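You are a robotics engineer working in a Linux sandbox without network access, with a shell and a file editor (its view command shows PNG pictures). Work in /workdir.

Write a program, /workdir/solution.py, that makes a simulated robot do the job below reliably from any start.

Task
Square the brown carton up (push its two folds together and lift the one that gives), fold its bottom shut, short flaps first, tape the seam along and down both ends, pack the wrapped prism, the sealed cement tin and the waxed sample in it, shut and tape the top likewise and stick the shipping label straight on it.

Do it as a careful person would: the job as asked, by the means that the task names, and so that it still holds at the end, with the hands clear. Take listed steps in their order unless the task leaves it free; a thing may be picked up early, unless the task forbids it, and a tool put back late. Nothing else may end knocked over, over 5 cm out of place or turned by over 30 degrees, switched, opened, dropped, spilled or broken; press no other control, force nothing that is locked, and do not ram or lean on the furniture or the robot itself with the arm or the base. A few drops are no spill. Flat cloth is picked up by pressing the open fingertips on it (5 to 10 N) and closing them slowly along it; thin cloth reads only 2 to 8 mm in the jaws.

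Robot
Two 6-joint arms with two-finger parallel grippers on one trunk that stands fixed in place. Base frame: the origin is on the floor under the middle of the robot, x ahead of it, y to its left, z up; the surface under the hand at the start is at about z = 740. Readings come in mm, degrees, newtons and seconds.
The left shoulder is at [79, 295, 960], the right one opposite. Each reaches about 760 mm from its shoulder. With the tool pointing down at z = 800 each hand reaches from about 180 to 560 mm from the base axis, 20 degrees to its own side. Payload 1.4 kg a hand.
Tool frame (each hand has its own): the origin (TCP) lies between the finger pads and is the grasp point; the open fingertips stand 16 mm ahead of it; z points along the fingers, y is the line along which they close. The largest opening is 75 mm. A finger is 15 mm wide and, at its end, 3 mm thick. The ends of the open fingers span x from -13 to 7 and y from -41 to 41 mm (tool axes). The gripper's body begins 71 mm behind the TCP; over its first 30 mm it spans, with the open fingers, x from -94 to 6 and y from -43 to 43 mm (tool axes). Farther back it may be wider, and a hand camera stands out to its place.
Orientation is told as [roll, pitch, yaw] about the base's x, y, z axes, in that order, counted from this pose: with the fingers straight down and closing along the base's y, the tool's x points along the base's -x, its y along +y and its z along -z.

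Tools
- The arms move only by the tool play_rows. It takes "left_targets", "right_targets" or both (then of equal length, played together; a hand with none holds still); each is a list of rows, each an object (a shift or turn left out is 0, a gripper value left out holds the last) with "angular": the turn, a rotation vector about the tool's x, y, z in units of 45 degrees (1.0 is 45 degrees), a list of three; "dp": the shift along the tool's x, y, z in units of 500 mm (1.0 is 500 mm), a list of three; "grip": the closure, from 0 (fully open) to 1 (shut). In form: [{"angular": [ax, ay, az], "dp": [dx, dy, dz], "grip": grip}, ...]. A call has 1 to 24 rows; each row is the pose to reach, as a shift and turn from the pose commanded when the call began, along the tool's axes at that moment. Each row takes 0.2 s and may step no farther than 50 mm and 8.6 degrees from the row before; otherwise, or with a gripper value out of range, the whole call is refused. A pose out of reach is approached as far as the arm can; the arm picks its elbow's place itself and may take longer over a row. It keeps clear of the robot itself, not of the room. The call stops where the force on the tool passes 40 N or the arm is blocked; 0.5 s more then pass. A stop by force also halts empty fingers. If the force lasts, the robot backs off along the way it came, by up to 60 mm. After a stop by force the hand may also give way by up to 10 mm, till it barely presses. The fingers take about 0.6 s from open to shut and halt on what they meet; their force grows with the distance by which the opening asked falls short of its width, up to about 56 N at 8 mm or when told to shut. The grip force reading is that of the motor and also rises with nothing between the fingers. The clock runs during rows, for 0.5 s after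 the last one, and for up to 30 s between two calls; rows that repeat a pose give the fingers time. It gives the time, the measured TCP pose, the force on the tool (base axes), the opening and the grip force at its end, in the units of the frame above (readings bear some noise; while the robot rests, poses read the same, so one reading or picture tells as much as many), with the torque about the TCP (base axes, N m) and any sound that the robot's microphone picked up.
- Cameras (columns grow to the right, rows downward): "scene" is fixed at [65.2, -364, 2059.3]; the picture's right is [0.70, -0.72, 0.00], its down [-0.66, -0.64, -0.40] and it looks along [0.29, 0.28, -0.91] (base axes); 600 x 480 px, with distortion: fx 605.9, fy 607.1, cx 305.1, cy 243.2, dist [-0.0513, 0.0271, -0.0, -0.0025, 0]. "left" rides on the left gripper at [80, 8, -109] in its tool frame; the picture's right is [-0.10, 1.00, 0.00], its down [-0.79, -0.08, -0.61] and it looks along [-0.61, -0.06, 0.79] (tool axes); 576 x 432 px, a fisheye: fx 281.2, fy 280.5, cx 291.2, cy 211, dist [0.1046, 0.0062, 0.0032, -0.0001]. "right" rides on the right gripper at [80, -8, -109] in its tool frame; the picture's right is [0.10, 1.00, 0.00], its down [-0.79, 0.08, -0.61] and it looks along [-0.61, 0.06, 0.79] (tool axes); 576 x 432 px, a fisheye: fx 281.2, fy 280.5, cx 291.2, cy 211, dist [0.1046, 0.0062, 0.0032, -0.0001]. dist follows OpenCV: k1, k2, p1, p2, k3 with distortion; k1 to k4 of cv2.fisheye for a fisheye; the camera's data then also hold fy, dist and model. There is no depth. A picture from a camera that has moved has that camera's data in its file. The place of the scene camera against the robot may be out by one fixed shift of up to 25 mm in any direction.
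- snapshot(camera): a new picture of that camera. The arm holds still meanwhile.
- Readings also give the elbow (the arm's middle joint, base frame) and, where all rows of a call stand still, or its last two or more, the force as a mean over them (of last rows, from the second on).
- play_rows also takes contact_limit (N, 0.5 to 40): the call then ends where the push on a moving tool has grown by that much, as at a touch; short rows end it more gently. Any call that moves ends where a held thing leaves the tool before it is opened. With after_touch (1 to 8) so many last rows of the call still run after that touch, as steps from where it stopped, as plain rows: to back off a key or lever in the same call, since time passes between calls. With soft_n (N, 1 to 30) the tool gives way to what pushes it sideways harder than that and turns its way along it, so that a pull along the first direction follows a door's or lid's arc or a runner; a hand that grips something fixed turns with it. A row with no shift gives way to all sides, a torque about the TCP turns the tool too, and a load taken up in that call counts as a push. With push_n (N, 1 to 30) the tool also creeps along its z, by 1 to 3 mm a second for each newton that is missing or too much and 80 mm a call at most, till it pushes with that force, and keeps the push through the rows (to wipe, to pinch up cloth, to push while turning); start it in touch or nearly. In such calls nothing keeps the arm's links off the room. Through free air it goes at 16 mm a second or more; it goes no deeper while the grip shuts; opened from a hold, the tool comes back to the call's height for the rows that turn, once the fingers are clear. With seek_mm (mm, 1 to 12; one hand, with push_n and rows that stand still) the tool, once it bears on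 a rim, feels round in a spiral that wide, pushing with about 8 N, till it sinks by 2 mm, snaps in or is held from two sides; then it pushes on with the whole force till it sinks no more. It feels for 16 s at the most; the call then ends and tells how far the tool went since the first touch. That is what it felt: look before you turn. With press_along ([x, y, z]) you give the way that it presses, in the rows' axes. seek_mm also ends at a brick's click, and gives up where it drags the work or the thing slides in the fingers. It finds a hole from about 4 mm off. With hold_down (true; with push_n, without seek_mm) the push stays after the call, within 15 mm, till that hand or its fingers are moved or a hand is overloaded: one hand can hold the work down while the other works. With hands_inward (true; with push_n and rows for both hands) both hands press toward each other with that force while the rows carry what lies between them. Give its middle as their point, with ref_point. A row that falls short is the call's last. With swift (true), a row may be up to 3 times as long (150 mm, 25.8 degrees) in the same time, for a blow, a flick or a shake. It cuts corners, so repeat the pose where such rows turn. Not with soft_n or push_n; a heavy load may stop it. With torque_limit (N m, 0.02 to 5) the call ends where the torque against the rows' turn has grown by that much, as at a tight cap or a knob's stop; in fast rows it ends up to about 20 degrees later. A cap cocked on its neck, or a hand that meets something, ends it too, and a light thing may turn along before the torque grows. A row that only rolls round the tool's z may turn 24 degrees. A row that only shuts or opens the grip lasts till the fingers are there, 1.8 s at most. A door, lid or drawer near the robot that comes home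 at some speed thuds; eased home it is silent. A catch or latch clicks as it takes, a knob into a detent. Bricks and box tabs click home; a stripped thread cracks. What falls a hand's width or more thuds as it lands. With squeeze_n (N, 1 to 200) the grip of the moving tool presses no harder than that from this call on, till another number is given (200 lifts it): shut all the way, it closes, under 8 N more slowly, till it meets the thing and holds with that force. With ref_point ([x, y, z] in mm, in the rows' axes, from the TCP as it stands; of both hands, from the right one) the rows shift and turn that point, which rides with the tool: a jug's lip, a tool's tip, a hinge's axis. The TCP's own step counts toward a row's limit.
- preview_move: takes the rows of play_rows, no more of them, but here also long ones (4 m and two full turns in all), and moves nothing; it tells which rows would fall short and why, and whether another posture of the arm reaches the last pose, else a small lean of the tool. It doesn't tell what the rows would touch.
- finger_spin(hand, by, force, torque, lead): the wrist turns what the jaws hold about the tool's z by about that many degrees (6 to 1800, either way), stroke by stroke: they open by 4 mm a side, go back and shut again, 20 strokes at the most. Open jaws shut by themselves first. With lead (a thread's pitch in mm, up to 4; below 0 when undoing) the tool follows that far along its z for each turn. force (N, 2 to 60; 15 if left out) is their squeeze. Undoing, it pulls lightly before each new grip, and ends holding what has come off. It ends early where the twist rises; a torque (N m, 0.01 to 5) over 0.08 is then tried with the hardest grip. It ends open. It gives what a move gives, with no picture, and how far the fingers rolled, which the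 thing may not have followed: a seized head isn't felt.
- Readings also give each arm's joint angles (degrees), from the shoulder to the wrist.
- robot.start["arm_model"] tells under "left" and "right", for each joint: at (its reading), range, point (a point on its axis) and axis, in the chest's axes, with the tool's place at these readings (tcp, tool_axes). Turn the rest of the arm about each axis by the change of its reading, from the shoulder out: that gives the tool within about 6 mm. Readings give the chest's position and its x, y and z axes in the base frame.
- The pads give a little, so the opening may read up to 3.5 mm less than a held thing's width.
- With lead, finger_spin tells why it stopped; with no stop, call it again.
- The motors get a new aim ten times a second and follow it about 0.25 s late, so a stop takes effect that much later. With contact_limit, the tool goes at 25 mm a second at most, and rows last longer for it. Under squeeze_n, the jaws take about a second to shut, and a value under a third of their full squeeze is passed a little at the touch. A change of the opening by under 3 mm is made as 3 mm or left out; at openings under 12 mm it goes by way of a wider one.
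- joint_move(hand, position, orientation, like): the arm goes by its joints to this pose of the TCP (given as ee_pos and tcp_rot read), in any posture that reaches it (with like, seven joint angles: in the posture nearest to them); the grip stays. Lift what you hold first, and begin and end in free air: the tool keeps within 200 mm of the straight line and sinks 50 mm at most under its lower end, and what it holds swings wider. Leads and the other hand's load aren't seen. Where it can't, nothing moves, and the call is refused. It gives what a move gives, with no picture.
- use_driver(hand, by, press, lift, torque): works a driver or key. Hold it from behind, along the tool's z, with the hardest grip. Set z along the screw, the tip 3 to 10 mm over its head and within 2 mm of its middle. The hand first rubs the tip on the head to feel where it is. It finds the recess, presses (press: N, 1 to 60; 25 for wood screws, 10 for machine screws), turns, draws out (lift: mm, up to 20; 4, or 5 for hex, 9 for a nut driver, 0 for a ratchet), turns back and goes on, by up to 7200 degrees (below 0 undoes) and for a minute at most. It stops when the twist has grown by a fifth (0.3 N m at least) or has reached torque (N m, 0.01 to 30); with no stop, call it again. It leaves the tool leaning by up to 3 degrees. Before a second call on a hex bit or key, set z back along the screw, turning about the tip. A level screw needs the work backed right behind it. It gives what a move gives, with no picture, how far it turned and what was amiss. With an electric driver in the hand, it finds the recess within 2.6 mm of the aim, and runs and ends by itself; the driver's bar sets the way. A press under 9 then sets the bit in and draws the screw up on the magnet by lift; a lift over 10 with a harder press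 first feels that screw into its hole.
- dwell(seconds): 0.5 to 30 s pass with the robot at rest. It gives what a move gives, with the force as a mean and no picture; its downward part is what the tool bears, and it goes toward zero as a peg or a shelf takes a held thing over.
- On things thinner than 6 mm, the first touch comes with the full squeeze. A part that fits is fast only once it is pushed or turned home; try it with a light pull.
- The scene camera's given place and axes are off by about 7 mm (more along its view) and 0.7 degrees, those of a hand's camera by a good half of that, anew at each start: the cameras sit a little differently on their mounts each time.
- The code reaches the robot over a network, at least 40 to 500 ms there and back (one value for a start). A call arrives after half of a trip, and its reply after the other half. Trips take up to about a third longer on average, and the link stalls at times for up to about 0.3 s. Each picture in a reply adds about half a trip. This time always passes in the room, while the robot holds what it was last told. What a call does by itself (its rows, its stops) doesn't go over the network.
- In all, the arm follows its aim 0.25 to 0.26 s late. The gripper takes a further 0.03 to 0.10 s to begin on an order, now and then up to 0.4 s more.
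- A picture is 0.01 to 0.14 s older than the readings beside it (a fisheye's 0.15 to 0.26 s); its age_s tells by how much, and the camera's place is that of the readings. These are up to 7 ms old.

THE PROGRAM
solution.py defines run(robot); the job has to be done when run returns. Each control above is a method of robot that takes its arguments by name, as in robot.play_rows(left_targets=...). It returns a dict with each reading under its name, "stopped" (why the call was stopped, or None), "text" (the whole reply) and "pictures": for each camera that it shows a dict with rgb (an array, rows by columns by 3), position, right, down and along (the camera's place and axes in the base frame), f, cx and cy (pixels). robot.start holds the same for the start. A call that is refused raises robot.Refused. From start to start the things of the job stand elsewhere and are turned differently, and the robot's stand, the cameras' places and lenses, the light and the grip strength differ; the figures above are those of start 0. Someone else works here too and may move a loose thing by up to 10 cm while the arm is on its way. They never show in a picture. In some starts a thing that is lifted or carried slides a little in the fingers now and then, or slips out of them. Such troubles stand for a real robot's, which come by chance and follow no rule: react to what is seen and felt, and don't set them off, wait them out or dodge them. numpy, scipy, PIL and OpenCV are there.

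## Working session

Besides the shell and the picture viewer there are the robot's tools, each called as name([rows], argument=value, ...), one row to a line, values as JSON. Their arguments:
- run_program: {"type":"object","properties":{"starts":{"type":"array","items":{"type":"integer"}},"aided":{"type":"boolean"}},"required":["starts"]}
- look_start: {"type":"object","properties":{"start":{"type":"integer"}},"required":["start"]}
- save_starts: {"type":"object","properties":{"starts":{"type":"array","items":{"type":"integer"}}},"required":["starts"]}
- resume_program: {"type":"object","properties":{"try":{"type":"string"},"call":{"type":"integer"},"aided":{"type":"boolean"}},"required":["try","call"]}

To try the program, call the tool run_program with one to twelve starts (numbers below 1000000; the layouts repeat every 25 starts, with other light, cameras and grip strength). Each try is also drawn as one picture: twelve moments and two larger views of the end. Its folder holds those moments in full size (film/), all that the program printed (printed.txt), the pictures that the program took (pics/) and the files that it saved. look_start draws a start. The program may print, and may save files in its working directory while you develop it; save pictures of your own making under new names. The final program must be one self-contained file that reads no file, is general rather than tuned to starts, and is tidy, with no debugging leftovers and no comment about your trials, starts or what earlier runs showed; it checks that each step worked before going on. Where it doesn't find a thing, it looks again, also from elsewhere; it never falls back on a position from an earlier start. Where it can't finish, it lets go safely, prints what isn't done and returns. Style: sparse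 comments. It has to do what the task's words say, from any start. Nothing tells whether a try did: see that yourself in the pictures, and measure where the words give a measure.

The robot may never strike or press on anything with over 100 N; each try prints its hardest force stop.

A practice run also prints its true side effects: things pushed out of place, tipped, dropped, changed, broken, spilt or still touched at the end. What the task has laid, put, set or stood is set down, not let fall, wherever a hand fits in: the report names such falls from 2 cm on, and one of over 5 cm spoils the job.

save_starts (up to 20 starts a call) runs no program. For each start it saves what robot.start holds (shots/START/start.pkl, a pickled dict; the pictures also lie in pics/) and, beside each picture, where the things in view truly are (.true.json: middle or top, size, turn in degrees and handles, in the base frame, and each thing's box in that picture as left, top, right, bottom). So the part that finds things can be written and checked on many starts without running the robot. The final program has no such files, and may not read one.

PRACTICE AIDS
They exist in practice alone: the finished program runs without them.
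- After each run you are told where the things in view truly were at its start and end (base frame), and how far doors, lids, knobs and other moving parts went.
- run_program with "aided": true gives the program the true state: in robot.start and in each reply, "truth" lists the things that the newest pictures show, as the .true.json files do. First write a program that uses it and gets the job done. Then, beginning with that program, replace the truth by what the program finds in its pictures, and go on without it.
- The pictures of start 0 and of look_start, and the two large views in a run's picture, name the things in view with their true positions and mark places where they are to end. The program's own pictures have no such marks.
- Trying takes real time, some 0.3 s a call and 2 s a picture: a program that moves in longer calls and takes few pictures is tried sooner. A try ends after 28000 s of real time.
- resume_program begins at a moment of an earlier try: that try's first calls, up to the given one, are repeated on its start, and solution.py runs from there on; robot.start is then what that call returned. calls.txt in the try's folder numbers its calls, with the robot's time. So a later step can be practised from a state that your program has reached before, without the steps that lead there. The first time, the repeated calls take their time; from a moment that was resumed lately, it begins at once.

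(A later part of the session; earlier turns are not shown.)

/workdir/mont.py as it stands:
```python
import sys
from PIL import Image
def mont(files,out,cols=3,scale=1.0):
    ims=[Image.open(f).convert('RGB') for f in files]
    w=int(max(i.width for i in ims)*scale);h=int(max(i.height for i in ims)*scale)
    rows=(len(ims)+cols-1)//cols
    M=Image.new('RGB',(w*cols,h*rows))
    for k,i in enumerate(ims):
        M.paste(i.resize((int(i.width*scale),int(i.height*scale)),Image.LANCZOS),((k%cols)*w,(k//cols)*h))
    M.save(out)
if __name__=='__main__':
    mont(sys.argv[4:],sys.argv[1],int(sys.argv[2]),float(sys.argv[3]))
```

```bash
cd /workdir && cat src/60_work.py src/70_tape.py src/72_pack.py
```

```text
EMPTY, FULL = 1.5, 9.0


def tip_over(rig, B, things, squeeze=7.0):
    """Takes the carton, shut side up, between two fingertips and lays it on its far end."""
    goal = B @ pose((15, 0, 0), ry(90))

    def track(t):
        return shifted(grounded(blend(B, goal, t), top=LID), UP * 10 * sind(180 * t))

    def hold(h, leans, roll, t):
        T, inward = track(t), SIDE[h] * B[:3, 1]
        lean = (leans[0] + t * (leans[1] - leans[0])) @ (np.cross(UP, inward), UP)
        R = rotvec(lean) @ rotvec(B[:3, 1] * (roll + 95 * t)) @ axes(inward, x=UP)
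        return tip_on(apply(T, (-25, -SIDE[h] * HALF[1], 15)), R, inward)

    def options(h):
        bodies = {t: [carton_body(track(t), top=LID)] for t in np.linspace(0, 1, 5)}
        for _ in range(600):
            ahead = np.clip(rig.rng.uniform(-10, 33) + rig.rng.normal(0, 5, 2), -10, 33)
            leans = [vec(rig.rng.uniform(4, 13), -SIDE[h] * a) for a in ahead]
            way = functools.partial(hold, h, leans, rig.rng.uniform(0, 360))
            yield np.abs(ahead).max() / 6, [(way(t), body) for t, body in bodies.items()], way

    holds = {h: choose(rig, h, options(h), things, 0)[1] for h in HANDS}
    if None in holds.values():
        raise Trouble("no hold for turning the carton over")

    def at(h, t, lift, off):
        return shifted(holds[h](t), UP * lift - SIDE[h] * B[:3, 1] * off)

    def play(steps, rest=1):
        """Steps are (time along the track, lift, distance from the wall, squeeze)."""
        rig.run({h: [at(h, *step[:3]) for step in steps] for h in HANDS}, rest=rest,
                push={h: [SIDE[h] * B[:3, 1] * step[3] for step in steps] for h in HANDS})

    for h in HANDS:
        rig.travel(h, at(h, 0, 0, 20), things + [carton_body(B, top=LID)], opening=0)
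    play([(0, 0, off, 0) for off in (15, 10, 6, 3, 0, -2)] + [(0, 0, -2, squeeze * k / 4) for k in range(1, 5)])
    trace(rig, "squeezed"); DEV['chunk'] = DEV.get('tumble')  # dev
    play([(0, lift, -2, squeeze) for lift in (5, 12, 20, 25)] + [(t, 25, -2, squeeze) for t in np.linspace(0, 1, 22)], rest=2)
    DEV["chunk"] = 0; trace(rig, "spun")  # dev
    play([(1, lift, -2, squeeze) for lift in (20, 14, 9, 5, 2, 0, -3)] + [(1, -3, -2, squeeze * k / 4) for k in (3, 2, 1, 0)]
         + [(1, 0, off, 0) for off in (3, 8, 15, 25)])
    return track(1)


def pinch(B, side, along, slant, flip, angle=0.0, back=0.0):
    """Pose of a hand that pinches an upper flap so far along its edge; at a slant of 90 it comes from that end."""
    F, edge = flap_frame(B, 1, SIDES[side], min(angle, 77)), flap_frame(B, 1, SIDES[side], angle)
    R = edge[:3, :3] @ axes((0, -sind(slant), -cosd(slant)), y=(flip, 0, 0))
    return place(apply(F, (0, along, 63)), R, (-3, 0, back))


def sliding(B, goal, at, weight):
    """The wrench, about the point `at`, that makes a carton of this weight slide from B to the goal."""
    feet = apply(B, [(x, y, 0) for x in (-70, 70) for y in (-45, 45)])
    ways = apply(goal @ inv(B), feet) - feet
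    forces = ways / (np.linalg.norm(ways, axis=1)[:, None] + 1e-6) * 0.45 * weight / 4
    return np.r_[forces.sum(0), 0, 0, np.cross(feet - at, forces)[:, 2].sum() / 1000]


def slide_held(rig, hand, B, goal, weight):
    grasp, track = inv(B) @ rig.arm[hand].goal, [B] + between(B, goal, 8, 3)
    forces = [sliding(a, b, (a @ grasp)[:3, 3], weight) for a, b in zip(track, track[1:])]
    rig.run({hand: [T @ grasp for T in track + [goal] * 2]}, push={hand: [forces[0] / 2] + forces + [forces[-1], np.zeros(6)]}, rest=2)


def carry(rig, B, goal, bottom, things, weight=EMPTY, short=0.0):
    """Takes the open carton by a flap at its +z end to the goal: through the air if it has to turn over, else sliding."""
    clear = 35.0 * (B[2, 2] < 0.9)

    def track(t, up=0.0):
        return shifted(grounded(blend(B, goal, t), bottom), UP * up * clear * (1 + 0.4 * sind(180 * t)))

    stations = [(0, 0, 40), (0, 0, 0), (0.25, 1, 0), (0.5, 1, 0), (0.75, 1, 0), (1, 0, 0), (1, 0, 40)]
    stations = [(track(t, up), back) for t, up, back in stations]

    def options():
        for side, along in [(0, 0), (1, 0)] * (short == 0) + list(itertools.product((2, 3), (-50, 0, 50))):
            rest = [[carton_body(T, bottom, HEIGHT / 2)] + [p for k, p in enumerate(flap_plates(T, 1, (short, short, 0, 0), 30)) if k != side]
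                    for T, _ in stations]
            for slant, flip in itertools.product(range(-60, 61, 15), (1, -1)):
                poses = [pinch(T, side, along, slant, flip, 0, back) for T, back in stations]
                yield abs(slant) / 15 + abs(along) / 30 + 6 * (side < 2), zip(poses, rest), (side, along, slant, flip)

    (_, grasp), h = min(((choose(rig, h, options(), things, 36), h) for h in HANDS), key=lambda found: found[0][0])
    log("carry", h, grasp)  # dev
    if grasp is None:
        raise Trouble("no hold for moving the carton")

    def held(t, up=0.0, back=0.0):
        return pinch(track(t, up), *grasp, 0, back)

    def bearing(t, up):
        return min(1, 2 * up) * np.r_[UP, np.cross(track(t)[:3, 3] - held(t)[:3, 3], UP) / 1000] * weight

    rig.park(rig.other(h).hand, things + [carton_body(B, bottom)])
    rig.travel(h, held(0, back=40), things + [carton_body(B, bottom)], opening=36)
    rig.go(h, held(0), mm=10)
    rig.grip(h, 0)
    trace(rig, f"pinched {rig.arm[h].opening}"); DEV['chunk'] = DEV.get('tumble')  # dev
    if clear:
        steps = ([(0, k / 5) for k in range(1, 6)] + [(t, 1) for t in np.linspace(0, 1, len(between(B, goal, 12, 4)))]
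                 + [(1, k / 8) for k in range(8, -1, -1)])
        rig.run({h: [held(*step) for step in steps]}, push={h: [bearing(*step) for step in steps]}, rest=2)
    else:
        slide_held(rig, h, B, goal, weight)
    DEV['chunk'] = 0  # dev
    rig.run({h: [held(1, back=back) for back in (0, 0, 0, 10, 25, 40)]}, {h: 1 - 36 / 75})


def drag(rig, C, goal, spots, body, things, press=5.0):
    """Slides the carton with a fingertip of each hand pressed on it, each somewhere in its own patch."""
    holds = {}
    for h in HANDS:
        def hold(spot, R, spin, t, z=0.0):
            T = blend(C, goal, t)
            return tip_on(apply(T, spot) + UP * z, rz(spin * t) @ R, -UP)

        def options():
            best, worst = map(np.array, spots[h])
            for _ in range(500):
                spot, R = best + (worst - best) * rig.rng.random(3), leaning(rig.rng, -UP, 42)
                way = functools.partial(hold, spot, R, wrap(heading(goal) - heading(C)))
                yield norm(spot - best) / 15 + 8 * (1 + R[2, 2]), [way(0, 30), way(0), way(0.5), way(1), way(1, 30)], way
        holds[h] = choose(rig, h, options(), things, 0)[1]
        if holds[h] is None:
            raise Trouble("the carton is out of reach")
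    for h in HANDS:
        rig.travel(h, holds[h](0, 30), things + [body], opening=0)
    n = math.ceil(max(gap(holds[h](0), holds[h](1))[0] for h in HANDS) / 10)
    steps = ([(0, z, 0, 0) for z in (20, 12, 6, 2, 0)] + [(0, 0, 0.5, 0), (0, 0, 1, 0), (0, 0, 1, 0.5)]
             + [(k / n, 0, 1, 1) for k in range(n + 1)] + [(1, 0, 1, 1), (1, 0, 1, 0.5), (1, 0, 1, 0), (1, 0, 0.5, 0), (1, 0, 0, 0), (1, 12, 0, 0), (1, 30, 0, 0)])

    def force(h, t, down, ahead):
        way = unit((holds[h](t + 0.01) - holds[h](t))[:3, 3])
        return -UP * press * down + way * 0.5 * press * ahead
    rig.run({h: [holds[h](t, z) for t, z, _, _ in steps] for h in HANDS},
            push={h: [force(h, t, *f) for t, _, *f in steps] for h in HANDS})


def against(F, R, radius):
    """Pose of a shut hand that touches the outside of a flap at its middle, with its tip or with its side."""
    T = place(apply(F, (0, 0, radius)), R, TIP)
    p = apply(inv(F) @ T, SHUT_FINGERS)
    height = p[:, 0] + 2 * np.maximum(0, p[:, 2] - FLAP)
    weight = np.exp((height.min() - height) / 2)
    return shifted(T, F[:3, :3] @ (CARD / 2 - height.min(), -weight @ p[:, 1] / weight.sum(), 0))


def fold_short(rig, B, last, hold, things):
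    """Pushes both short flaps in at once, well past shut, and holds them there till their creases have set."""
    def touch(h, R, angle, off=0.0):
        F = flap_frame(B, 1, SIDES[0] * SIDE[h], angle)
        return shifted(against(F, R, np.interp(angle, (90, 120), (58, 52))), F[:3, 0] * off)

    def force(h, angle):
        return -flap_frame(B, 1, SIDES[0] * SIDE[h], angle)[:3, 0] * np.interp(angle, (0, 30), (0, 4))

    def options(h):
        near = wall_plates(B) + flap_plates(B, 1)[2:]
        for _ in range(150):
            along, across, spin = rig.rng.uniform((20, -20, -25), (172 - last, 20, 25))
            way = functools.partial(touch, h, astride(B, h, along, across) @ rz(spin))
            yield abs(across) / 5 + abs(spin) / 10, [(T, near) for T in (way(0, 15), way(50), way(90), way(last))], way

    cost, ways = choose_pair(rig, options, things, dict.fromkeys(HANDS, 0))
    log("short", cost)  # dev
    if ways is None:
        raise Trouble("the short flaps are out of reach")
    for h in HANDS:
        rig.travel(h, ways[h](0, 15), things + [carton_body(B)], opening=0)
    rig.go_both(*[ways[h](0) for h in HANDS], mm=5)
    angles = np.linspace(0, last, 29)[1:]
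    DEV['chunk'] = DEV.get('fold', 0)  # dev
    rig.follow({h: [ways[h](a) for a in angles] for h in HANDS}, {h: [force(h, a) for a in angles] for h in HANDS}, 2, 4)
    DEV['chunk'] = 0  # dev
    for _ in range(hold // 20):
        rig.call("dwell", seconds=20)
    trace(rig, "in")  # dev
    rig.run({h: [ways[h](a, (last - a) / 4) for a in np.linspace(last, 65, 8)] for h in HANDS})
    rig.go_both(*[shifted(rig.arm[h].goal, UP * 65) for h in HANDS])
    trace(rig, "rest")  # dev


def upright(B):
    """The standing carton's frame with z up and x to the robot's right."""
    return pose(B[:3, 3], rz(wrap(heading(B) + 90, 180) - 90))


def astride(B, hand, along, across, twist=0.0):
    """Axes of a hand that closes across the seam, leaning inward along it and away from the robot."""
    return B[:3, :3] @ rz(twist) @ rx(across) @ ry(SIDE[hand] * along) @ axes(-UP, x=(SIDE[hand], 0, 0))


def spanning(B, side, tilt, twist, depth):
    """Pose of an open hand with a fingertip on each short flap, leaning away from one long flap."""
    out = SIDES[side]
    R = B[:3, :3] @ rz(twist) @ axes(out * sind(tilt) - UP * cosd(tilt), x=-out)
    return place(apply(B, out * (108 * sind(tilt) / cosd(tilt) - 66) + UP * (HEIGHT / 2 - depth)), R, TIP)


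def span_for(rig, hand, B, side, things):
    walls = wall_plates(B)
    ways = [functools.partial(spanning, B, side, tilt, twist) for tilt in (15, 20, 25, 30) for twist in (0, -8, 8)]
    return choose(rig, hand, [(abs(way.args[2] - 23) / 2 + abs(way.args[3]) / 2, [way(-95), (way(30), walls)], way) for way in ways], things, 75)


def crease_for(rig, B, side, things):
    body, end = [carton_body(B, top=HEIGHT / 2 - 12)], SIDES[side][1]
    ways = [functools.partial(pinch, B, side, end * 98, end * slant, flip) for slant in range(45, 106, 5) for flip in (1, -1)]
    stations = ((0, 45), (0,), (22,), (45, 45), (45,), (65,), (80,))
    things = things + [flap_plates(B, 1, (0, 0, 45, 0))[5 - side]]
    return choose(rig, "left", [(abs(abs(way.args[3]) - 75) / 10, [(way(*at), body) for at in stations], way) for way in ways], things, 4)


def span_short(rig, B, things):
    """The right hand holds both short flaps down, clear of the far long flap."""
    span = span_for(rig, "right", B, 2, things)[1]
    if span is None:
        raise Trouble("the right hand cannot hold the short flaps down")
    rig.travel("right", span(-95), things + [carton_body(B)], opening=75)
    rig.go("right", span(-25), mm=15)
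    rig.trim("right")
    rig.go("right", span(30), mm=6)
    return span(-95)


def crease_long(rig, B, side, things):
    """The left hand pinches a long flap by its end and turns it in, so that it comes to rest half shut."""
    way, left = crease_for(rig, B, side, things)[1], rig.arm["left"]
    if way is None:
        raise Trouble("a long flap is out of reach")

    def wrench(angle):
        return np.r_[-UP * 4, B[:3, 0] * SIDES[side][1] * (0.41 - 0.25 * sind(angle))]

    def turn(start, end):
        angles = np.linspace(start, end, 2 + abs(end - start) // 4)[1:]
        shares = np.minimum(1, angles / 14) if end > start else (angles - end) / 50
        rig.run({"left": [way(a) for a in angles]}, push={"left": [wrench(a) * k for a, k in zip(angles, shares)]})
        trace(rig, f"turn {end} {ints(gap(left.now, left.goal))}")  # dev

    rig.travel("left", way(0, 45), things + [carton_body(B)], opening=36)
    rig.go("left", way(0), mm=10)
    rig.grip("left", 0)
    trace(rig, f"shut {left.opening}")  # dev
    turn(0, 30)
    turn(30, 80)
    rig.call("dwell", seconds=4)
    turn(80, 45)
    rig.run({"left": [way(45, back) for back in (0, 0, 0, 10, 25, 45)]}, {"left": 1 - 30 / 75})


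def pin_flaps(rig, B, things, along=-25.0):
    """The left hand presses both long flaps shut, a finger on each."""
    def reach(angle):
        return float(np.interp(angle, (45, 85), (37.5, 24)))

    def pin(R, angle, lift=0.0):
        height = HEIGHT / 2 - 0.5 + ((HALF[1] - CARD / 2 - reach(angle)) * cosd(angle) + CARD / 2) / sind(angle)
        return tip_on(apply(B, (along, 0, height + lift)), R, -UP)

    def force(angle):
        return -UP * 2 * 420 * np.clip((angle - 40) / 32, 0, 1) * sind(angle) ** 2 / (HALF[1] - CARD / 2 - reach(angle))

    body = [carton_body(B, top=LID)]
    R = choose(rig, "left", [(abs(lean - 25) / 3, [pin(R, 40, 25), (pin(R, 90), body)], R)
                             for lean in range(10, 55, 5) for R in [astride(B, "left", lean, 0)]], things, 75)[1]
    if R is None:
        raise Trouble("the left hand cannot hold the flaps down")
    rig.travel("left", pin(R, 40, 25), things + [carton_body(B, top=RIM - 15)], opening=75)
    rig.go("left", pin(R, 40), mm=8)
    angles = [*np.arange(40, 91, 4.0), 90, 90]
    DEV['chunk'] = DEV.get('fold', 0)  # dev
    rig.run({"left": [pin(R, a) for a in angles]}, {"left": [1 - reach(a) / 37.5 for a in angles]},
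            {"left": [force(a) for a in angles[:-1]] + [force(90) - UP * 4]}, rest=2)
    DEV['chunk'] = 0  # dev


# The tape gun's frame: its origin in the handle, x toward the roller, z up as it lies.
ROLLER = vec(236, -35, 0)
ROLLER_RADIUS = 12.0
GUN_BALLS = np.array([(x, 0, 0, 19) for x in (-50, -20, 10, 40, 65)]
                     + [(128 + 30 * cosd(t), 26 + 30 * sind(t), 0, 33) for t in range(0, 360, 45)]
                     + [(x, y, z, 15) for x, y in ((236, -35), (215, -20), (190, -15)) for z in (-15, 15)], float)
END = HALF[0] + ROLLER_RADIUS
TAIL = 60.0


class Stroke:
    """The gun's way over the seam. A step is the roller's x and z, the gun's slope, and its push along x and z."""

    def __init__(self, rig, B, grasp):
        self.rig, self.arm, self.grasp = rig, rig.arm["right"], grasp
        self.S = B @ pose((0, 0, LID), rz(180))
        self.step = vec(-END - 30, -TAIL, 92, 0, 0)

    def hand(self, x, z, slope):
        R = np.column_stack([(-cosd(slope), 0, -sind(slope)), (-sind(slope), 0, cosd(slope)), (0, 1, 0)])
        return self.S @ place((x, 0, z), R, ROLLER) @ self.grasp

    def wrench(self, step):
        force, T = self.S[:3, 0] * step[3] + UP * step[4], self.hand(*step[:3])
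        return np.r_[force, np.cross(apply(T @ inv(self.grasp), ROLLER) - T[:3, 3], force) / 1000]

    def roller(self):
        return apply(inv(self.S) @ self.arm.now @ inv(self.grasp), ROLLER)

    def learn(self, off):
        """Takes note that the roller truly lies so far from where it is reckoned."""
        self.grasp = pose(-(self.grasp @ inv(self.arm.now) @ self.S)[:3, :3] @ off) @ self.grasp

    def go(self, *keys, mm=7.0, rest=1):
        steps = []
        for key in map(np.array, keys):
            d = key - self.step
            steps += list(np.linspace(self.step, key, 1 + max(1, math.ceil(max(norm(d[:2]) / mm, abs(d[2]) / 3, norm(d[3:]) / 2))))[1:])
            self.step = key
        self.rig.run({"right": [self.hand(*s[:3]) for s in steps]}, push={"right": [self.wrench(s) for s in steps]}, rest=rest)
        log("   gun", DEV['n'], ints(self.step), "at", ints(self.roller()), "F", ints(self.arm.force @ self.S[:3, :3]))  # dev

    def bulk(self, *keys):
        return [self.arm.bulk(self.arm.solve(self.hand(*key))[0]) for key in keys]


def steadying(rig, stroke, things):
    """Where the left hand can wait for the gun to pass, and then hold the carton down."""
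    S = stroke.S
    passing, ending = stroke.bulk((-55, 12, 85), (-10, 12, 72), (35, 12, 58)), stroke.bulk((85, 12, 42), (END, -TAIL, 36), (END + 20, -TAIL, 60))
    body = [Box(S, (-HALF[0], -HALF[1], -200), (HALF[0], HALF[1], 0))]

    def options():
        for _ in range(250):
            R = leaning(rig.rng, unit(S[:3, 1] * 0.4 - UP), 30)
            x, y = rig.rng.uniform(-20, 30), rig.rng.uniform(-55, -25)
            T = tip_on(apply(S, (x, y, 0)), R, -UP)
            wait = shifted(T, UP * 25 + S[:3, 1] * (-105 - y))
            if room(rig.arm["left"].balls(rig.arm["left"].solve(wait)[0], 0), passing) > 20:
                yield 10 * (1 + R[2, 2]) - x / 15 - y / 8, [wait, (T, body)], (wait, T)
    return choose(rig, "left", options(), things + ending, 0, clear=30, least=12)


def tape_seam(rig, B, grasp, things, light):
    stroke, left = Stroke(rig, B, grasp), rig.arm["left"]
    closed = things + [carton_body(B, top=LID)]
    wait, hold = steadying(rig, stroke, things)[1] if light else (PARK["left"], None)
    pin_flaps(rig, B, things)
    trace(rig, "pin")  # dev
    rig.travel("right", stroke.hand(*stroke.step[:3]), closed, speed=0.7)
    stroke.go((-END, -TAIL, 92, 0, 0), (-END, -TAIL, 92, 6, 0), rest=3)
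    stroke.learn(vec(-END - stroke.roller()[0], 0, 0))
    stroke.go((-END, -TAIL, 92, 6, 0), (-END, -8, 92, 6, 1), (-END, 2, 92, 3, 1), (-END + 6, 13, 91, 1, 0), (-98, 13, 90, 0.5, 0), mm=5)
    stroke.go((-92, 12, 90, 0.5, -4), (-85, 12, 89, 0.5, -7), (-42, 12, 83, 0.5, -7))
    trace(rig, "on"); rig.look("left")  # dev
    rig.run({"left": [left.aim] * 3}, push={"left": [-UP * 12, -UP * 6, UP * 0]})
    rig.go("left", shifted(left.goal, UP * 25 + stroke.S[:3, 0] * 20))
    rig.travel("left", wait, closed, opening=0)
    trace(rig, "free")  # dev
    stroke.go((90, 12, 42, 0.5, -7))
    if light:
        rig.go("left", shifted(hold, UP * 20))
        rig.go("left", hold, mm=7)
        rig.run({"left": [hold] * 4}, push={"left": [-UP * f for f in (4, 8, 13, 18)]})
    trace(rig, "held"); mark(rig, "held", g=stroke.grasp, B=B, k=stroke.step)  # dev
    stroke.go((106, 12, 38, 0.5, -6), (114, 13, 36, 0, 0), (END, 10, 36, 0, 0), (END + 2, -12, 36, 0, 0), mm=5)
    give = 3 if light else 12
    stroke.go((END, -14, 36, -5, 0))
    stroke.go((END - give / 2, 8 - TAIL, 36, -6, -1), (END - give, -TAIL, 36, -6, -1), mm=5)
    trace(rig, "down")  # dev
    stroke.go((END - give, -TAIL, 60, -4.5, 0))
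    stroke.go((END - give, -TAIL, 60, 0, 0), (END + 25, -TAIL, 60, 0, 0))
    trace(rig, "cut")  # dev
    if light:
        rig.run({"left": [hold] * 3}, push={"left": [-UP * 12, -UP * 6, UP * 0]})
        rig.go("left", shifted(hold, UP * 20), wait)


FLOOR = -LID + 2 * CARD + 0.5


def picks(rig, hand, item, grasp, things, T=None):
    """The best way round for taking the item, or for setting it down at T."""
    T = item.T if T is None else T
    poses = [T @ pose(R=rz(turn)) @ grasp for turn in range(0, 360, 15 if item.round else 180)]
    return choose(rig, hand, [(abs(rig.arm[hand].solve(P)[0][5]) / 60, [shifted(P, UP * 60), P], P) for P in poses], things, item.width + 20, least=4)


def stowing(rig, hand, item, tilt, B, side, end, inside):
    """The best pose for an item by one long wall of the carton, held at this tilt with the camera toward one end."""
    arm, grasp, tool = rig.arm[hand], item.grasp(tilt), hand_balls(hand, item.width + 5)
    near = wall_plates(B) + flap_plates(B, 1) + inside

    def cost(v):
        x, y, lean, yaw = v
        T = B @ pose((end * x, side * y, FLOOR + item.width / 2 * abs(sind(lean)) + 20 * cosd(lean)),
                     rz(yaw) @ rx(side * lean) @ rz(90 - 90 * end))
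        tight = min(room(moved(T @ grasp, tool), near), room(moved(T, item.balls()), near) - 3)
        awkward = max(strain(*arm.solve(shifted(T @ grasp, UP * z))) for z in (0, 190))
        rest = pose((end * x, side * (y + lean / 3), FLOOR + 20), rz(yaw))
        return max(0, 12 - tight) ** 2 / 4 + (lean / 8) ** 2 + awkward, (T @ grasp, rest)

    x = np.interp(tilt, (-35, -20, 0, 15, 25), (-60, -38, -6, 18, 45))
    if item.round:
        return search(rig.rng, cost, (x, 18, 8, 0), (8, 4, 4, 6), 70)
    return search(rig.rng, cost, (x, 41, 20, 0), (6, 0, 0, 2), 15)


def take(rig, hand, item, grasp, P, things):
    arm = rig.arm[hand]
    rig.travel(hand, shifted(P, UP * 60), things + [item.body()], opening=item.width + 20)
    rig.go(hand, P, mm=12)
    rig.grip(hand, 0)
    log(item.name, "opening", arm.opening)  # dev
    arm.load, arm.weight = moved(inv(grasp), item.balls() + (0, 0, 0, 6)), (item.weight, inv(grasp)[:3, 3])
    rig.go(hand, shifted(P, UP * 60), mm=12)


def pack(rig, B, item, items, things):
    packed = [other for other in items if other.packed is not None]
    things = things + [other.body() for other in items if other.packed is None and other is not item]
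    around = things + [carton_body(B, LID)]
    plans = []
    inside = [other.body(B @ other.packed) for other in packed]
    for hand, tilt in itertools.product(HANDS, (-40, 20) if item.round else (0, 8, 15)):
        a, P = picks(rig, hand, item, item.grasp(tilt), around)
        for side, end in itertools.product([-np.sign(packed[0].packed[1, 3])] if packed else (1, -1), (1, -1) * (P is not None)):
            b, stow = stowing(rig, hand, item, tilt, B, side, end, inside)
            plans.append((a + b, hand, tilt, P, stow))
    log(item.name, [(round(p[0]), p[1], p[2], ints(p[4][1][:2, 3])) for p in sorted(plans, key=lambda plan: plan[0])[:4]])  # dev
    cost, hand, tilt, P, stow = min(plans, key=lambda plan: plan[0])
    if cost == math.inf:
        raise Trouble(f"no way to pack the {item.name}")
    arm = rig.arm[hand]
    take(rig, hand, item, item.grasp(tilt), P, around)
    entry = shifted(stow[0], -B[:3, 1] * apply(inv(B) @ stow[0], (0, 0, -45))[1] * 0.8)
    rig.travel(hand, shifted(entry, UP * 195), around, speed=0.7)
    rig.trim(hand)
    log("above", arm.force, (arm.now - arm.goal)[:3, 3]); rig.look(hand); log(tr(item.name), (arm.now @ inv(item.grasp(tilt)))[:3, 3])  # dev
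    rig.go(hand, shifted(entry, UP * 75), shifted(stow[0], UP * 50), mm=15)
    log("in", arm.force, (arm.now - arm.goal)[:3, 3])  # dev
    rig.go(hand, stow[0], mm=7, rest=2)
    log("down", arm.force, (arm.now - arm.goal)[:3, 3]); trace(rig); rig.look(hand); log(tr(item.name))  # dev
    arm.load = arm.weight = None
    rig.grip(hand, item.width + 9)
    rig.go(hand, stow[0] @ pose((0, 0, -25)), shifted(stow[0] @ pose((0, 0, -25)), UP * 175), mm=12)
    item.packed = stow[1]
    rig.look(hand); trace(rig); log(tr(item.name), (B @ item.packed)[:3, 3], arm.force)  # dev
```

```bash
cd /workdir && cat exp/lib.py; for e in e16 e38 e39 e41 e42; do echo "## $e"; cat exp/$e.py; done
```

```text
import pickle, json, time, traceback
LOG=open('log.txt','w')
np.set_printoptions(precision=1,suppress=True,linewidth=220)
DEV={'n':0,'truth':{},'now':{},'clock':0,'views':[],'quiet':False}
def log(*a):
    print(*a,file=LOG); LOG.flush()
def dev_reply(rig,name,reply):
    DEV['n']+=1; DEV['clock']=reply.get('clock',DEV['clock']); DEV['last']=reply
    if name in('snapshot','start'):
        DEV['now']={t['name']:t for t in reply.get('truth',[]) or []}; DEV['truth'].update(DEV['now'])
def angles():
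    N=DEV['now']
    return ' '.join(f"{''.join(w[0] for w in k[13:].replace('back','Kack').split()).replace('bf','b').replace('tf','t')}={t['now']:.0f}" for k,t in sorted(N.items(),key=lambda kt:kt[0].split()[-2:][::-1]) if 'now' in t)+' '+' '.join(str(v) for k,v in N.get('brown carton',{}).items() if k in('centre','yaw','tilt'))
def dev_view(rig,view):
    view.n=DEV['n']; view.truth=DEV['now']; DEV['views'].append(view)
    if not DEV['quiet']: log(DEV['n'],'snap',view.camera,angles())
def dev_reach(arm,path):
    sp=[(arm.solve(p)[1],k) for k,p in enumerate(path) if np.ndim(p)==2]
    if sp and min(sp)[0]<0: log('!! spare',arm.hand,round(min(sp)[0],1),arm.solve(path[min(sp)[1]])[0])
def dev_moved(rig,hands,r):
    extra=[l for l in r['text'].split('\n') if l and not l.startswith(('stops so','left_','right_','clock','chest','left joints','right joints'))]
    if DEV['quiet'] and not extra: return
    if DEV['quiet'] and all(l.startswith('heard') for l in extra): return print(extra[0],end=' ',file=LOG)
    def one(h):
        a=rig.arm[h]
        return f"{h[0]} {a.now[:3,3].round()} e{a.now[:3,3]-a.goal[:3,3]}/{gap(a.now,a.goal)[1]:.1f} F{a.force.round()} o{a.opening:.1f} g{r[h+'_finger_force']:.0f}"
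    log(DEV['n'],f"t{r['clock']:.0f}",' | '.join(' '.join(one(h).replace('. ',' ').replace('.]',']').split()) for h in hands),extra or '')
def truth_flat():
    tr=DEV['truth']; a,b=np.array(tr['brown carton']['centre']),np.array(tr['brown carton back wall']['pivot'])
    return pose([a[0],a[1],740],rz(atan2d(b[1]-a[1],b[0]-a[0])))
def truth_things(skip=()):
    out=[]
    for n,t in DEV['truth'].items():
        if any(s in n for s in skip): continue
        if n in('sealed cement tin','waxed sample'): out.append(Drum(t['centre'],t['size'][0]/2,780,n))
        elif n in('wrapped prism','label feeder','red tape gun','carton leaflet','shipping label'):
            s=t['size']; out.append(Box(on_table(*t['centre'][:2],t['yaw']),[-s[0]/2,-s[1]/2,0],[s[0]/2,s[1]/2,t['foot_top_z'][1]-740],n))
    return out
def check(rig,h,T,op,things):
    a=rig.arm[h]; q,sp=a.solve(T); B=a.balls(q,op)
    return round(sp),{t.name[:9]:round(room(B,[t])) for t in things if room(B,[t])<25}
def save_views():
    for v in DEV['views']: v.__dict__.pop('warm',None)
    pickle.dump([v.__dict__ for v in DEV['views']],open('views.pkl','wb'))
def state(rig):
    return {h:dict(error=a.error.round(3).tolist(),command=a.command.round(3).tolist(),aim=a.aim.round(3).tolist(),lean=a.lean.round(2).tolist(),sure=a.sure) for h,a in rig.arm.items()}|{'scene':rig.scene_error.round(5).tolist(),'truth':DEV['truth'],'n':DEV['n']}
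def mark(rig,name,**extra):
    json.dump(state(rig)|{k:np.asarray(v).tolist() for k,v in extra.items()},open(f'mark_{name}.json','w')); log('MARK',name,DEV['n'])
def restore(rig,S):
    for h,a in rig.arm.items():
        a.set_error(np.array(S[h]['error'])); a.command,a.aim,a.lean=[np.array(S[h][k]) for k in('command','aim','lean')]; a.sure=S[h]['sure']; a.aim=np.clip(a.aim,JOINT_LOW,JOINT_HIGH)
    rig.scene_error=np.array(S['scene']); DEV['truth']={**S['truth'],**DEV['truth']}; DEV['n']=S['n']
def run(robot):
    rig=Rig(robot); dev_reply(rig,'start',robot.start); DEV['n']=0
    if 'SAVED' in globals(): restore(rig,SAVED)
    try: main(rig)
    except Exception: log(traceback.format_exc()[-900:])
    save_views()
def aided_calibrate(rig):
    TH=truth_things()
    for h in HANDS: rig.resync(h)
    rig.go_both(PARK['left'],PARK['right'],mm=40)
    V=[rig.look('scene')]; C=truth_flat(); TH=truth_things()+[Box(pose(),(0,-900,0),(900,900,790))]
    DEV['quiet']=True
    for h in HANDS:
        for q in survey_postures(rig,h,apply(C,[75,0,10]),TH):
            rig.travel(h,q,TH,rest=2); V.append(rig.look(h))
        rig.travel(h,PARK[h],TH)
    DEV['quiet']=False
    C,res=adjust(rig,V,C,(.3,.3,.05)); log('res',res,[a.error for a in rig.arm.values()])
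    return C
def lowest(h,T,op): 
    B=moved(T,hand_balls(h,op)); return (B[:,2]-B[:,3]).min()
def torques(rig,h):
    a=rig.arm[h]; t=-jacobian(h,a.q).T@np.r_[a.force,a.moment]; log('    ',h,'lead',a.command-a.q,'tau',t)
def peek(rig,h,target,off,TH,slack=60):
    q=viewing_posture(rig,h,target,np.asarray(target)+off,TH,slack)
    if q is None: log('no view',off); return
    rig.travel(h,q,TH,rest=2); return rig.look(h)
ROLLER=vec(236,-35,0)
def gunpose(S,x,z,psi):
    R=np.column_stack([(-cosd(psi),0,-sind(psi)),(-sind(psi),0,cosd(psi)),(0,1,0)])
    return S@place((x,0,z),R,ROLLER)
def grasp(x,tilt,rev,z=0): return pose((x,0,z),ry(-tilt)@axes(-UP,x=(1 if rev else -1,0,0)))
def truth_gun():
    t=DEV['truth']['red tape gun']; return pose(t['handles'][0],rz(t['yaw']))
def tr(name): 
    t=DEV['now'].get(name); return name+' '+(' '.join(f"{k}={v}" for k,v in t.items() if k not in('name','box','size')) if t else 'unseen')
GUN_BALLS=np.array([(x,0,0,19) for x in(-50,-20,10,40,65)]+[(128+30*cosd(t),26+30*sind(t),0,33) for t in range(0,360,45)]+[(x,y,z,15) for x,y in((236,-35),(215,-20),(190,-15)) for z in(-15,15)],float)
def hold_gun(rig,g):
    a=rig.arm['right']; a.weight=(4.2,apply(inv(g),(115,15,0))); a.load=moved(inv(g),GUN_BALLS)
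def truth_box(say=0):
    N=DEV['now']; th=90
    for k in('left','right','back'):
        if f'brown carton {k} wall' in N: th=N[f'brown carton {k} wall']['now']; th=180-th if k=='back' else th
    c=75*cosd(th); W={'front':vec(-c,76.75*sind(th),0),'back':vec(c,-76.75*sind(th),0),'left':vec(-111.75,0,0),'right':vec(111.75,0,0)}; P=[];Q=[]
    for k,w in W.items():
        n='brown carton' if k=='front' else f'brown carton {k} wall'
        if n in N: P.append(w); Q.append(N[n]['centre'])
        for e,s in(('top',1),('bottom',-1)):
            n=f'brown carton {k} {e} flap'
            if n in N: P.append(w+UP*s*(50 if k in('front','back') else 46.5)); Q.append(N[n]['pivot'])
    if len(P)<3: return None
    P,Q=np.array(P),np.array(Q); R=Rotation.align_vectors(Q-Q.mean(0),P-P.mean(0))[0].as_matrix(); B=place(Q.mean(0),R,P.mean(0))
    return f"box {B[:3,3]} yaw {heading(B):.1f} spin {atan2d(B[2,1],B[2,2]):.1f} tip {math.degrees(math.asin(B[2,0])):.1f} th {th:.1f}" if say else B
def aided_square(rig,C):
    TH=truth_things()+[Box(C,(-110,-127,0),(260,127,13),'flat')]; u=C[:3,0]
    def tip(h,s,z,tilt,op):
        R=C[:3,:3]@ry(SIDE[h]*tilt)@axes(-UP,x=(0,-1,0))
        y=-SIDE[h]*np.sign(R[:,1]@C[:3,0])*(op/2+3)
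        return place(apply(C,(s,0,z)),R,(-3,y,16))
    L=lambda s,z:tip('left',s,z,35,0); R=lambda s,z,t=30:tip('right',s,z,t,10)
    rig.travel('left',L(-118,28),TH,opening=0); rig.travel('right',R(269,30),TH,opening=10)
    rig.go_both(L(-118,0),R(269,5),mm=5)
    rig.run({'left':[L(-118,3.4)]},push={'left':-UP*20+u*5},rest=2)
    def at(h,op): 
        T=rig.arm[h].now; y=-SIDE[h]*np.sign(T[:3,1]@u)*(op/2+3); return apply(inv(C)@T,(-3,y,16))
    z=at('right',10)[2]+2
    rig.go('right',R(267,z),R(248,z),mm=4); f0=0
    for f in (6,12,18,24):
        F=np.linspace(f0,f,3); zz=z+15 if f0 else z; f0=f
        rig.run({'right':[R(250,zz)]*3,'left':[L(-118,3.4)]*3},push={'right':[-u*x for x in F],'left':[-UP*20+u*(5+.6*x) for x in F]},rest=0)
        if zz==z: rig.go('right',R(250,z+15),mm=4,push=-u*f)
        rig.look('right')
        if DEV['now']['brown carton back wall']['now']<175: break
    else: raise Trouble('shut')
    log('opened at',f)
    def arc(t): return R(99+150*cosd(t),150*sind(t)+3.5,30-t*.1)
    def force(t,f): return -unit(u*(220+150*cosd(t))+UP*150*sind(t))*f
    A=np.arange(182-DEV['now']['brown carton back wall']['now'],90,3)
    rig.run({'right':[arc(t) for t in A]},push={'right':[force(t,np.interp(t,[12,30,60,90],[14,11,8,6])) for t in A]},rest=0)
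    rig.run({'right':[arc(t) for t in (91,93,95)]},push={'right':[force(90,5)-UP*f for f in(3,7,10)]},rest=1)
    rig.run({'left':[L(-118,3.4)]*2},push={'left':[-UP*10+u*2,-UP*0]}); rig.go('left',L(-150,60),shifted(L(-270,170),vec(-70,0,0)),mm=25)
    A=np.arange(99,147.1,3); rig.run({'right':[arc(t) for t in A]},push={'right':[-u*np.interp(t,[100,140],[3,0])-UP*np.interp(t,[100,120,140],[11,7,5]) for t in A]},rest=2); rig.look('right'); log(truth_box(1))
    A=np.arange(144,87,-4); rig.run({'right':[arc(t) for t in A]},push={'right':[-UP*np.interp(t,[100,140],[0,4]) for t in A]},rest=2)
    rig.go('right',shifted(arc(85),u*40+UP*40)); rig.look('scene'); log(truth_box(1))
def aided_push(rig,d):
    B=truth_box(); TH=truth_things(); u=B[:3,0]; h='left'
    R=axes(u*.55-UP,x=-u); P=lambda s:tip_on(apply(B,(-HALF[0]-6+s,55,0)),R,u,75)
    best=choose(rig,h,[(0,[(f(-10),[carton_body(B)]),f(d)],f) for t in(.5,.7,1) for sg in(-1,1) for y in(55,35) for f in[lambda s,t=t,sg=sg,y=y:tip_on(apply(B,(-HALF[0]-6+s,y,0)),axes(u*t-UP,x=u*sg),u,75)]],TH,75)
    log('push',best[0]); P=best[1]
    rig.travel(h,P(-10),TH+[carton_body(B)],opening=75); rig.go(h,P(d),mm=10); rig.go(h,shifted(P(d-30),UP*40)); rig.look('scene'); log(truth_box(1))
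def ints(v): return ' '.join(str(int(round(x))) for x in v)
def flaps(end='bottom'): return ' '.join(str(round(DEV['now'][n]['now'])) if n in DEV['now'] else '-' for k in('right','left','front','back') for n in[f'brown carton {k} {end} flap'])
def trace(rig,name=''):
    rig.look('scene'); B=truth_box()
    if B is None: return log(name,'unseen')
    log(name,DEV['n'],ints(B[:3,3]),truth_box(1).split(']')[1].replace('spin','sp'),'|',' , '.join(ints(apply(inv(B)@rig.arm[h].now,TIP))+' F '+ints(rig.arm[h].force) for h in HANDS),'|',flaps(DEV.get('end','bottom')))
DEV['trace']=trace
def aided_turn_gun(rig,xy,yaw):
    h='right'; TH=truth_things(); G=truth_gun(); G2=pose((*xy,G[2,3]),rz(yaw))
    N=choose(rig,h,[(t/3,[shifted(G@g,UP*60),G@g,blend(G,G2,.5)@g,G2@g,shifted(G2@g,UP*60)],g) for t in(0,15,30,40) for g in[grasp(18-t*.5,t,0,-4)]],[],60)[1]
    rig.travel(h,shifted(G@N,UP*60),TH,opening=60); rig.go(h,G@N,mm=12); rig.grip(h,0)
    rig.go(h,shifted(G2@N,UP*2),mm=10,deg=4); rig.grip(h,60); rig.go(h,shifted(G2@N,UP*60)); rig.look(h)
def park(rig,TH):
    for h in HANDS: rig.travel(h,PARK[h],TH,opening=75)
class Taper:
    def __init__(s,rig):
        s.rig=rig; s.a=rig.arm['right']; s.g=np.array(SAVED['g']); s.B=np.array(SAVED['B']); hold_gun(rig,s.g); s.S=s.B@pose((0,0,LID),rz(180)); s.k=np.array(SAVED.get('k',(-155,-50,95,0,0)),float)
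    def P(s,x,z,psi): return gunpose(s.S,x,z,psi)@s.g
    def W(s,k):
        F=s.S[:3,0]*k[3]+UP*k[4]; T=s.P(*k[:3]); return np.r_[F,np.cross(apply(T@inv(s.g),ROLLER)-T[:3,3],F)/1000]
    def go(s,*keys,mm=6,rest=1):
        K=[]
        for k in keys:
            k=np.array(k,float); d=np.abs(k-s.k); n=max(1,math.ceil(max(norm(d[:2])/mm,d[2]/3,norm(d[3:])/2))); K+=list(np.linspace(s.k,k,n+1)[1:]); s.k=k
        if s.rig.run({'right':[s.P(*k[:3]) for k in K]},push={'right':[s.W(k) for k in K]},rest=rest): raise Trouble('stop')
    def where(s,name,cams=('left','scene')):
        N={}
        for c in cams: s.rig.look(c); N.update(DEV['now'])
        G=inv(s.S)@s.a.now@inv(s.g); t=N.get('red tape gun',{})
        log(name,DEV['n'],'roller',ints(apply(G,ROLLER)),'psi',round(atan2d(-G[2,0],-G[0,0])),'F',ints(s.a.force@s.S[:3,:3]),'hdl',ints(G[:3,3]),'true',[ints(apply(inv(s.S),p)) for p in t.get('handles',[])],cams and truth_box(1),flaps(),[tr(k) for k in N if 'tape' in k and 'gun' not in k])
    def mark(s,name): mark(s.rig,name,g=s.g,B=s.B,k=s.k)

def any_view(rig,h,target,eye,TH,n=6000):
    a=rig.arm[h]; out=[]; TH=TH+TRUNK+[TABLE_TOP,rig.other(h).bulk()]
    for k in range(n):
        e=np.asarray(eye)+rig.rng.normal(0,110,3); R=axes(np.asarray(target)-e,x=(-1,0,-1))@rz(rig.rng.uniform(-180,180))@rx(rig.rng.normal(0,8))@axes((rig.rng.uniform(-.45,-.3),0,.93),x=(1,0,0)).T
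        q,sp=a.solve(place(e,R,CAMERA_AT[h]))
        if sp>4: out.append((norm(e-eye),k,q))
    for c,_,q in sorted(out):
        if rig.unfolded(h,q) and room(a.balls(q,75),TH)>30: log('view',round(c),q); return q
def truth_items():
    I=[Item('wrapped prism',160,40,4.0),Item('sealed cement tin',54,54,1.0),Item('waxed sample',50,50,1.0)]
    for i in I: t=DEV['truth'][i.name]; i.T=pose(t['centre'],rz(t['yaw']))
    return I
FIX=('prism','tin','sample')
## e16
def main(rig):
    C=aided_calibrate(rig); DEV['quiet']=True
    aided_turn_gun(rig,(380,-620),50)
    drag_flat(rig,C,on_table(430,-70,-90),truth_things()); park(rig,truth_things()+[flat_body(C)]); rig.look('scene'); C=truth_flat(); log(C[:3,3],heading(C))
    aided_square(rig,C); mark(rig,'over')
## e38
def main(rig):
    DEV['quiet']=True; DEV['end']='top'; rig.look('scene'); TH=truth_things(FIX); goal=grounded(pose((505,-175,0),rz(-65)),LID); box=lambda: goal if 'DRY' in DEV else upright(truth_box())
    B=box(); up=span_short(rig,B,TH); crease_long(rig,B,2,TH); rig.go('right',up,mm=15); rig.park('right',TH+[carton_body(B)]); trace(rig); crease_long(rig,box(),3,TH); trace(rig); mark(rig,'long'); B=box()
    h='right'; a=rig.arm[h]; G=truth_gun(); g=grasp(55,15,1,-8)
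    rig.travel(h,shifted(G@g,UP*70),TH+[carton_body(B,LID)],opening=50); rig.go(h,G@g,mm=10); rig.grip(h,0); log(a.opening)
    hold_gun(rig,g); rig.go(h,shifted(a.goal,UP*100),mm=12); TH=truth_things(('gun',)+FIX); mark(rig,'gun',g=g,B=B,G=G)
    tape_seam(rig,B,g,TH,False); mark(rig,'taped',g=g,B=B,G=G)
## e39
def main(rig):
    DEV['quiet']=True; g,B,G=[np.array(SAVED[k]) for k in 'gBG']; hold_gun(rig,g); TH=truth_things(('gun',)+FIX)+[carton_body(B,LID,LID)]
    rig.grip('left',75)
    h='right'; rig.travel(h,shifted(G@g,UP*70),TH,speed=.7); rig.go(h,shifted(G@g,UP*2),mm=8); rig.grip(h,50); a=rig.arm[h]; a.load=a.weight=None
    rig.go(h,shifted(G@g,UP*70)); rig.look(h); log(tr('red tape gun'),G[:3,3],heading(G)); TH=truth_things(FIX)+[carton_body(B,LID,LID)]
    rig.travel(h,PARK[h],TH,opening=75); mark(rig,'down',B=B)
    for h in HANDS:
        t=apply(B,(SIDE[h]*113,0,10)); q=any_view(rig,h,t,t+B[:3,0]*SIDE[h]*200+UP*120,TH,2000); rig.travel(h,q,TH); rig.look(h)
    rig.look('scene'); log(tr('shipping label'),DEV['now']['shipping label']['size']); log(tr('label feeder')); t=np.array(DEV['truth']['shipping label']['centre']); h='left'
    for off in ((-170,0,10),(-60,150,30),(-80,0,150)):
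        q=any_view(rig,h,t,t+off,TH,5000); rig.travel(h,q,TH); rig.look(h)
## e41
def main(rig):
    DEV['quiet']=True; DEV['end']='top'; rig.look('scene'); B=truth_box(); TH=truth_things(FIX)+[carton_body(B,LID,LID)]
    t=DEV['truth']['shipping label']; L=pose(t['centre'],rz(t['yaw'])); h='left'; a=rig.arm[h]
    def P(yaw,pitch,flip,back=0): return L@place((0,-56,0),rz(yaw)@rx(-pitch)@axes((0,1,0),y=(0,0,flip)),(-3,0,back))
    c,w=choose(rig,h,[(abs(y)/10+p/3,[P(y,p,f,40),P(y,p,f)],(y,p,f)) for y in(0,-20,20,-40,40) for p in(0,10,20) for f in(1,-1)],truth_things(FIX+('shipping',)),24); log(c,w)
    eye=L[:3,3]+vec(-110,-170,60); q=any_view(rig,'right',apply(L,(0,-60,10)),eye,TH+[a.bulk(a.solve(P(*w))[0])],4000); rig.travel('right',q,TH)
    def see(n): rig.look('right'); log(n,DEV['n'],tr('shipping label')[14:],a.opening,ints(a.force),ints(apply(inv(L)@a.now,(0,0,0))))
    rig.travel(h,P(*w,40),TH,opening=24); rig.trim(h); rig.look(h); rig.go(h,P(*w),mm=8); see('at'); rig.grip(h,0); see('shut')
    for d in((0,-10,8),(0,-25,20),(0,-50,40),(0,-70,70)):
        rig.go(h,shifted(P(*w),L[:3,:3]@d),mm=5); see(d)
    rig.look(h); mark(rig,'label',B=B,g=inv(L)@P(*w))
## e42
def main(rig):
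    DEV['quiet']=True; DEV['end']='top'; rig.look('scene'); B=np.array(SAVED['B']); T0=truth_things(FIX+('shipping',)); body=[carton_body(B,LID,LID)]; TH=T0+body
    h='left'; a=rig.arm[h]; S=B@pose((0,-28,LID)); g=place((0,0,0),rz(-40)@axes((0,1,0),y=(0,0,-1)),(-3,0,0))
    def P(x,z,gam): return S@pose((x,0,z),rz(-90)@rx(-gam))@g
    for gam in(10,20,30):
        log(gam,[(check(rig,h,P(x,z,gam),0,body),ints(a.solve(P(x,z,gam))[0])) for x,z in((-40,70),(-52,25))])
    a.load=np.array([(0,0,50,70.)]); rig.park('right',TH)
    def see(n):
        rig.look('scene'); t=DEV['now'].get('shipping label'); log(n,DEV['n'],t and (ints(apply(inv(S),t['centre'])),t['yaw']-heading(B),t['tilt'],t['foot_top_z']),a.opening,ints(a.force),ints(apply(inv(S)@a.now,(-3,0,0)))); rig.look('right')
    r='right'
    def Q(R,x,y,z): return tip_on(apply(S,(x,y,z)),R,-UP)
    R=choose(rig,r,[(t/5,[Q(R,45,0,40),(Q(R,50,25,0),body),(Q(R,-50,25,0),body)],R) for t in(10,20,30) for R in[B[:3,:3]@rx(t)@ry(12)@axes(-UP,x=(0,-1,0))]],T0,0)[1]
    rig.travel(h,P(-36,110,20),TH,speed=.6); a.load=None
    rig.travel(r,Q(R,75,-30,50),TH,opening=0); rig.trim(h); see('over')
    for x,z in((-32,78),(-34,66),(-40,54),(-47,42)): rig.go(h,P(x,z,20),mm=4); see(z)
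    rig.go(r,Q(R,42,0,20)); rig.go(r,Q(R,42,0,0),mm=5); rig.run({r:[Q(R,42,0,0)]*2},push={r:[-UP*4,-UP*7]}); see('press'); mark(rig,'pressed',B=B)
    rig.grip(h,10); see('open'); rig.go(h,P(-80,42,20),mm=5); see('out'); rig.go(h,P(-140,90,20)); see('off')
    rig.go(r,Q(R,-50,0,0),mm=8,push=-UP*4-B[:3,0]*2); see('wiped'); log(ints(apply(inv(S)@rig.arm[r].now,TIP)),rig.arm[r].force)
    rig.go(r,Q(R,-50,0,0),Q(R,-50,0,50),Q(R,50,-30,50)); see('end'); trace(rig)
```

```bash
cd /workdir && cat exp/map.py exp/k8.py; cat shots/4/pics/000_scene.true.json | python3 -c "
import json,sys
d=json.load(sys.stdin); print([k for k in d])
for t in d['things']:
    if 'flap' not in t['name']: print({k:v for k,v in t.items() if k!='box'})"; python3 mont.py v/a.png 5 0.55 $(for i in $(seq 0 24); do echo shots/$i/pics/000_scene.png; done)
```

```text
exec(open('/workdir/dev.py').read())
ims=[]; S=4.6
for s in range(25):
    v=load_view(f'shots/{s}/pics/000_scene.png'); T=start_truth(s)
    X,Y=np.meshgrid(np.arange(950,50,-S),np.arange(600,-800,-S),indexing='ij')
    px=v.project(np.stack([X,Y,0*X+740],-1)); im=v.sample(px).copy()
    P=lambda p:(int((600-p[1])/S),int((950-p[0])/S))
    for n in('label feeder','carton leaflet','red tape gun','wrapped prism','sealed cement tin','waxed sample','brown carton'):
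        if n not in T: continue
        t=T[n]; a,b=t['size'][0]/2,t['size'][1]/2; c=[(-a,-b,0),(a,-b,0),(a,b,0),(-a,b,0)] if n!='brown carton' else [(-110,-126,0),(260,-126,0),(260,126,0),(-110,126,0)]
        cv2.polylines(im,[np.array([P(p) for p in apply(on_table(*t['centre'][:2],t['yaw']),c)])],True,(0,255,0),1)
    for y in(300,-300): cv2.circle(im,P((60,y)),3,(255,0,255),-1)
    cv2.drawMarker(im,P((450,0)),(255,255,0),0,8); cv2.putText(im,str(s),(2,14),0,.5,(255,255,255))
    ims.append(im)
tile(ims,5,'v/a.png')
from dev import *
rig=Rig(FakeRobot(20)); a=rig.arm['right']
def gr(t): return pose((55,0,-8),ry(-t)@axes(-UP,x=(1,0,0)))
def pin_cost(B,along=-25):
    body = [carton_body(B, top=LID)]
    return choose(rig, "left", [(abs(lean - 25) / 3, [tip_on(apply(B,(along,0,125)),R,-UP), (tip_on(apply(B,(along,0,52)),R,-UP), body)], R) for lean in range(10, 55, 5) for R in [astride(B, "left", lean, 0)]], [], 75)[0]
def stroke_cost(s):
    K=[(-END-30,-TAIL,92),(-END,-TAIL,92),(-END,12,92),(-55,12,85),(15,12,63),(85,12,42),(END,10,36),(END,-TAIL,36),(END,-TAIL,60),(END+30,-TAIL,60)]
    return choose(rig,'right',[(0,[s.hand(*k) for k in K],1)],[carton_body(B,top=LID)],22)[0]
f=lambda v:'%2.0f'%min(v,99) if v<999 else ' -'
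for bottom,yaws in ((LID,(-35,-50,-65,-80)),(RIM,(-15,-30))):
 for yaw in yaws:
  print('bottom',bottom,'yaw',yaw,'[span+crease, pin, stroke t=-15,0,15]')
  for x in (420,470,520,570):
    o=''
    for y in (0,-60,-120,-180,-240):
        B=grounded(pose((x,y,0),rz(yaw)),bottom)
        c=[span_for(rig,'right',B,2,[])[0]+sum(crease_for(rig,'left',B,s,[])[0] for s in(2,3)),pin_cost(B)]+[stroke_cost(Stroke(rig,B,gr(t))) for t in(-15,0,15)]
        o+=' | '+' '.join(map(f,c))
    print(x,o)
print(apply(gr(15),(0,0,-100)))
['time_s', 'things']
{'name': 'brown carton', 'centre': [500.0, -241.0, 742.0], 'size': [220.0, 101.0, 4.0], 'yaw': -92.0, 'tilt': 0, 'foot_top_z': [740.0, 743.0]}
{'name': 'wrapped prism', 'centre': [468.0, 92.0, 760.0], 'size': [160.0, 40.0, 40.0], 'yaw': 172.0, 'tilt': 0, 'foot_top_z': [740.0, 780.0]}
{'name': 'brown carton inside', 'top': [456.0, -239.0, 818.0], 'size': [208.0, 138.0], 'yaw': -92.0}
{'name': 'sealed cement tin', 'centre': [591.0, 3.0, 760.0], 'size': [54.0, 54.0, 40.0], 'yaw': 30.0, 'tilt': 0, 'foot_top_z': [740.0, 780.0]}
{'name': 'waxed sample', 'centre': [447.0, 215.0, 760.0], 'size': [50.0, 50.0, 40.0], 'yaw': -6.0, 'tilt': 0, 'foot_top_z': [740.0, 780.0]}
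{'name': 'shipping label', 'centre': [725.0, -6.0, 815.0], 'size': [76.0, 114.0, 0.0], 'yaw': -66.0, 'tilt': 0, 'foot_top_z': [814.0, 816.0]}
{'name': 'brown carton left wall', 'centre': [502.0, -206.0, 748.0], 'moves': 'turns', 'axis': [-1.0, 0.04, 0.0], 'pivot': [499.0, -281.0, 749.0], 'now': 2.0, 'shut_open': [90.0, 0.0]}
{'name': 'brown carton back wall', 'centre': [495.0, -391.0, 751.0], 'moves': 'turns', 'axis': [-1.0, 0.04, 0.0], 'pivot': [491.0, -501.0, 749.0], 'now': 178.0, 'shut_open': [90.0, 0.0]}
{'name': 'brown carton right wall', 'centre': [494.0, -426.0, 744.0], 'moves': 'turns', 'axis': [-1.0, 0.04, 0.0], 'pivot': [496.0, -351.0, 743.0], 'now': 2.0, 'shut_open': [90.0, 0.0]}
```

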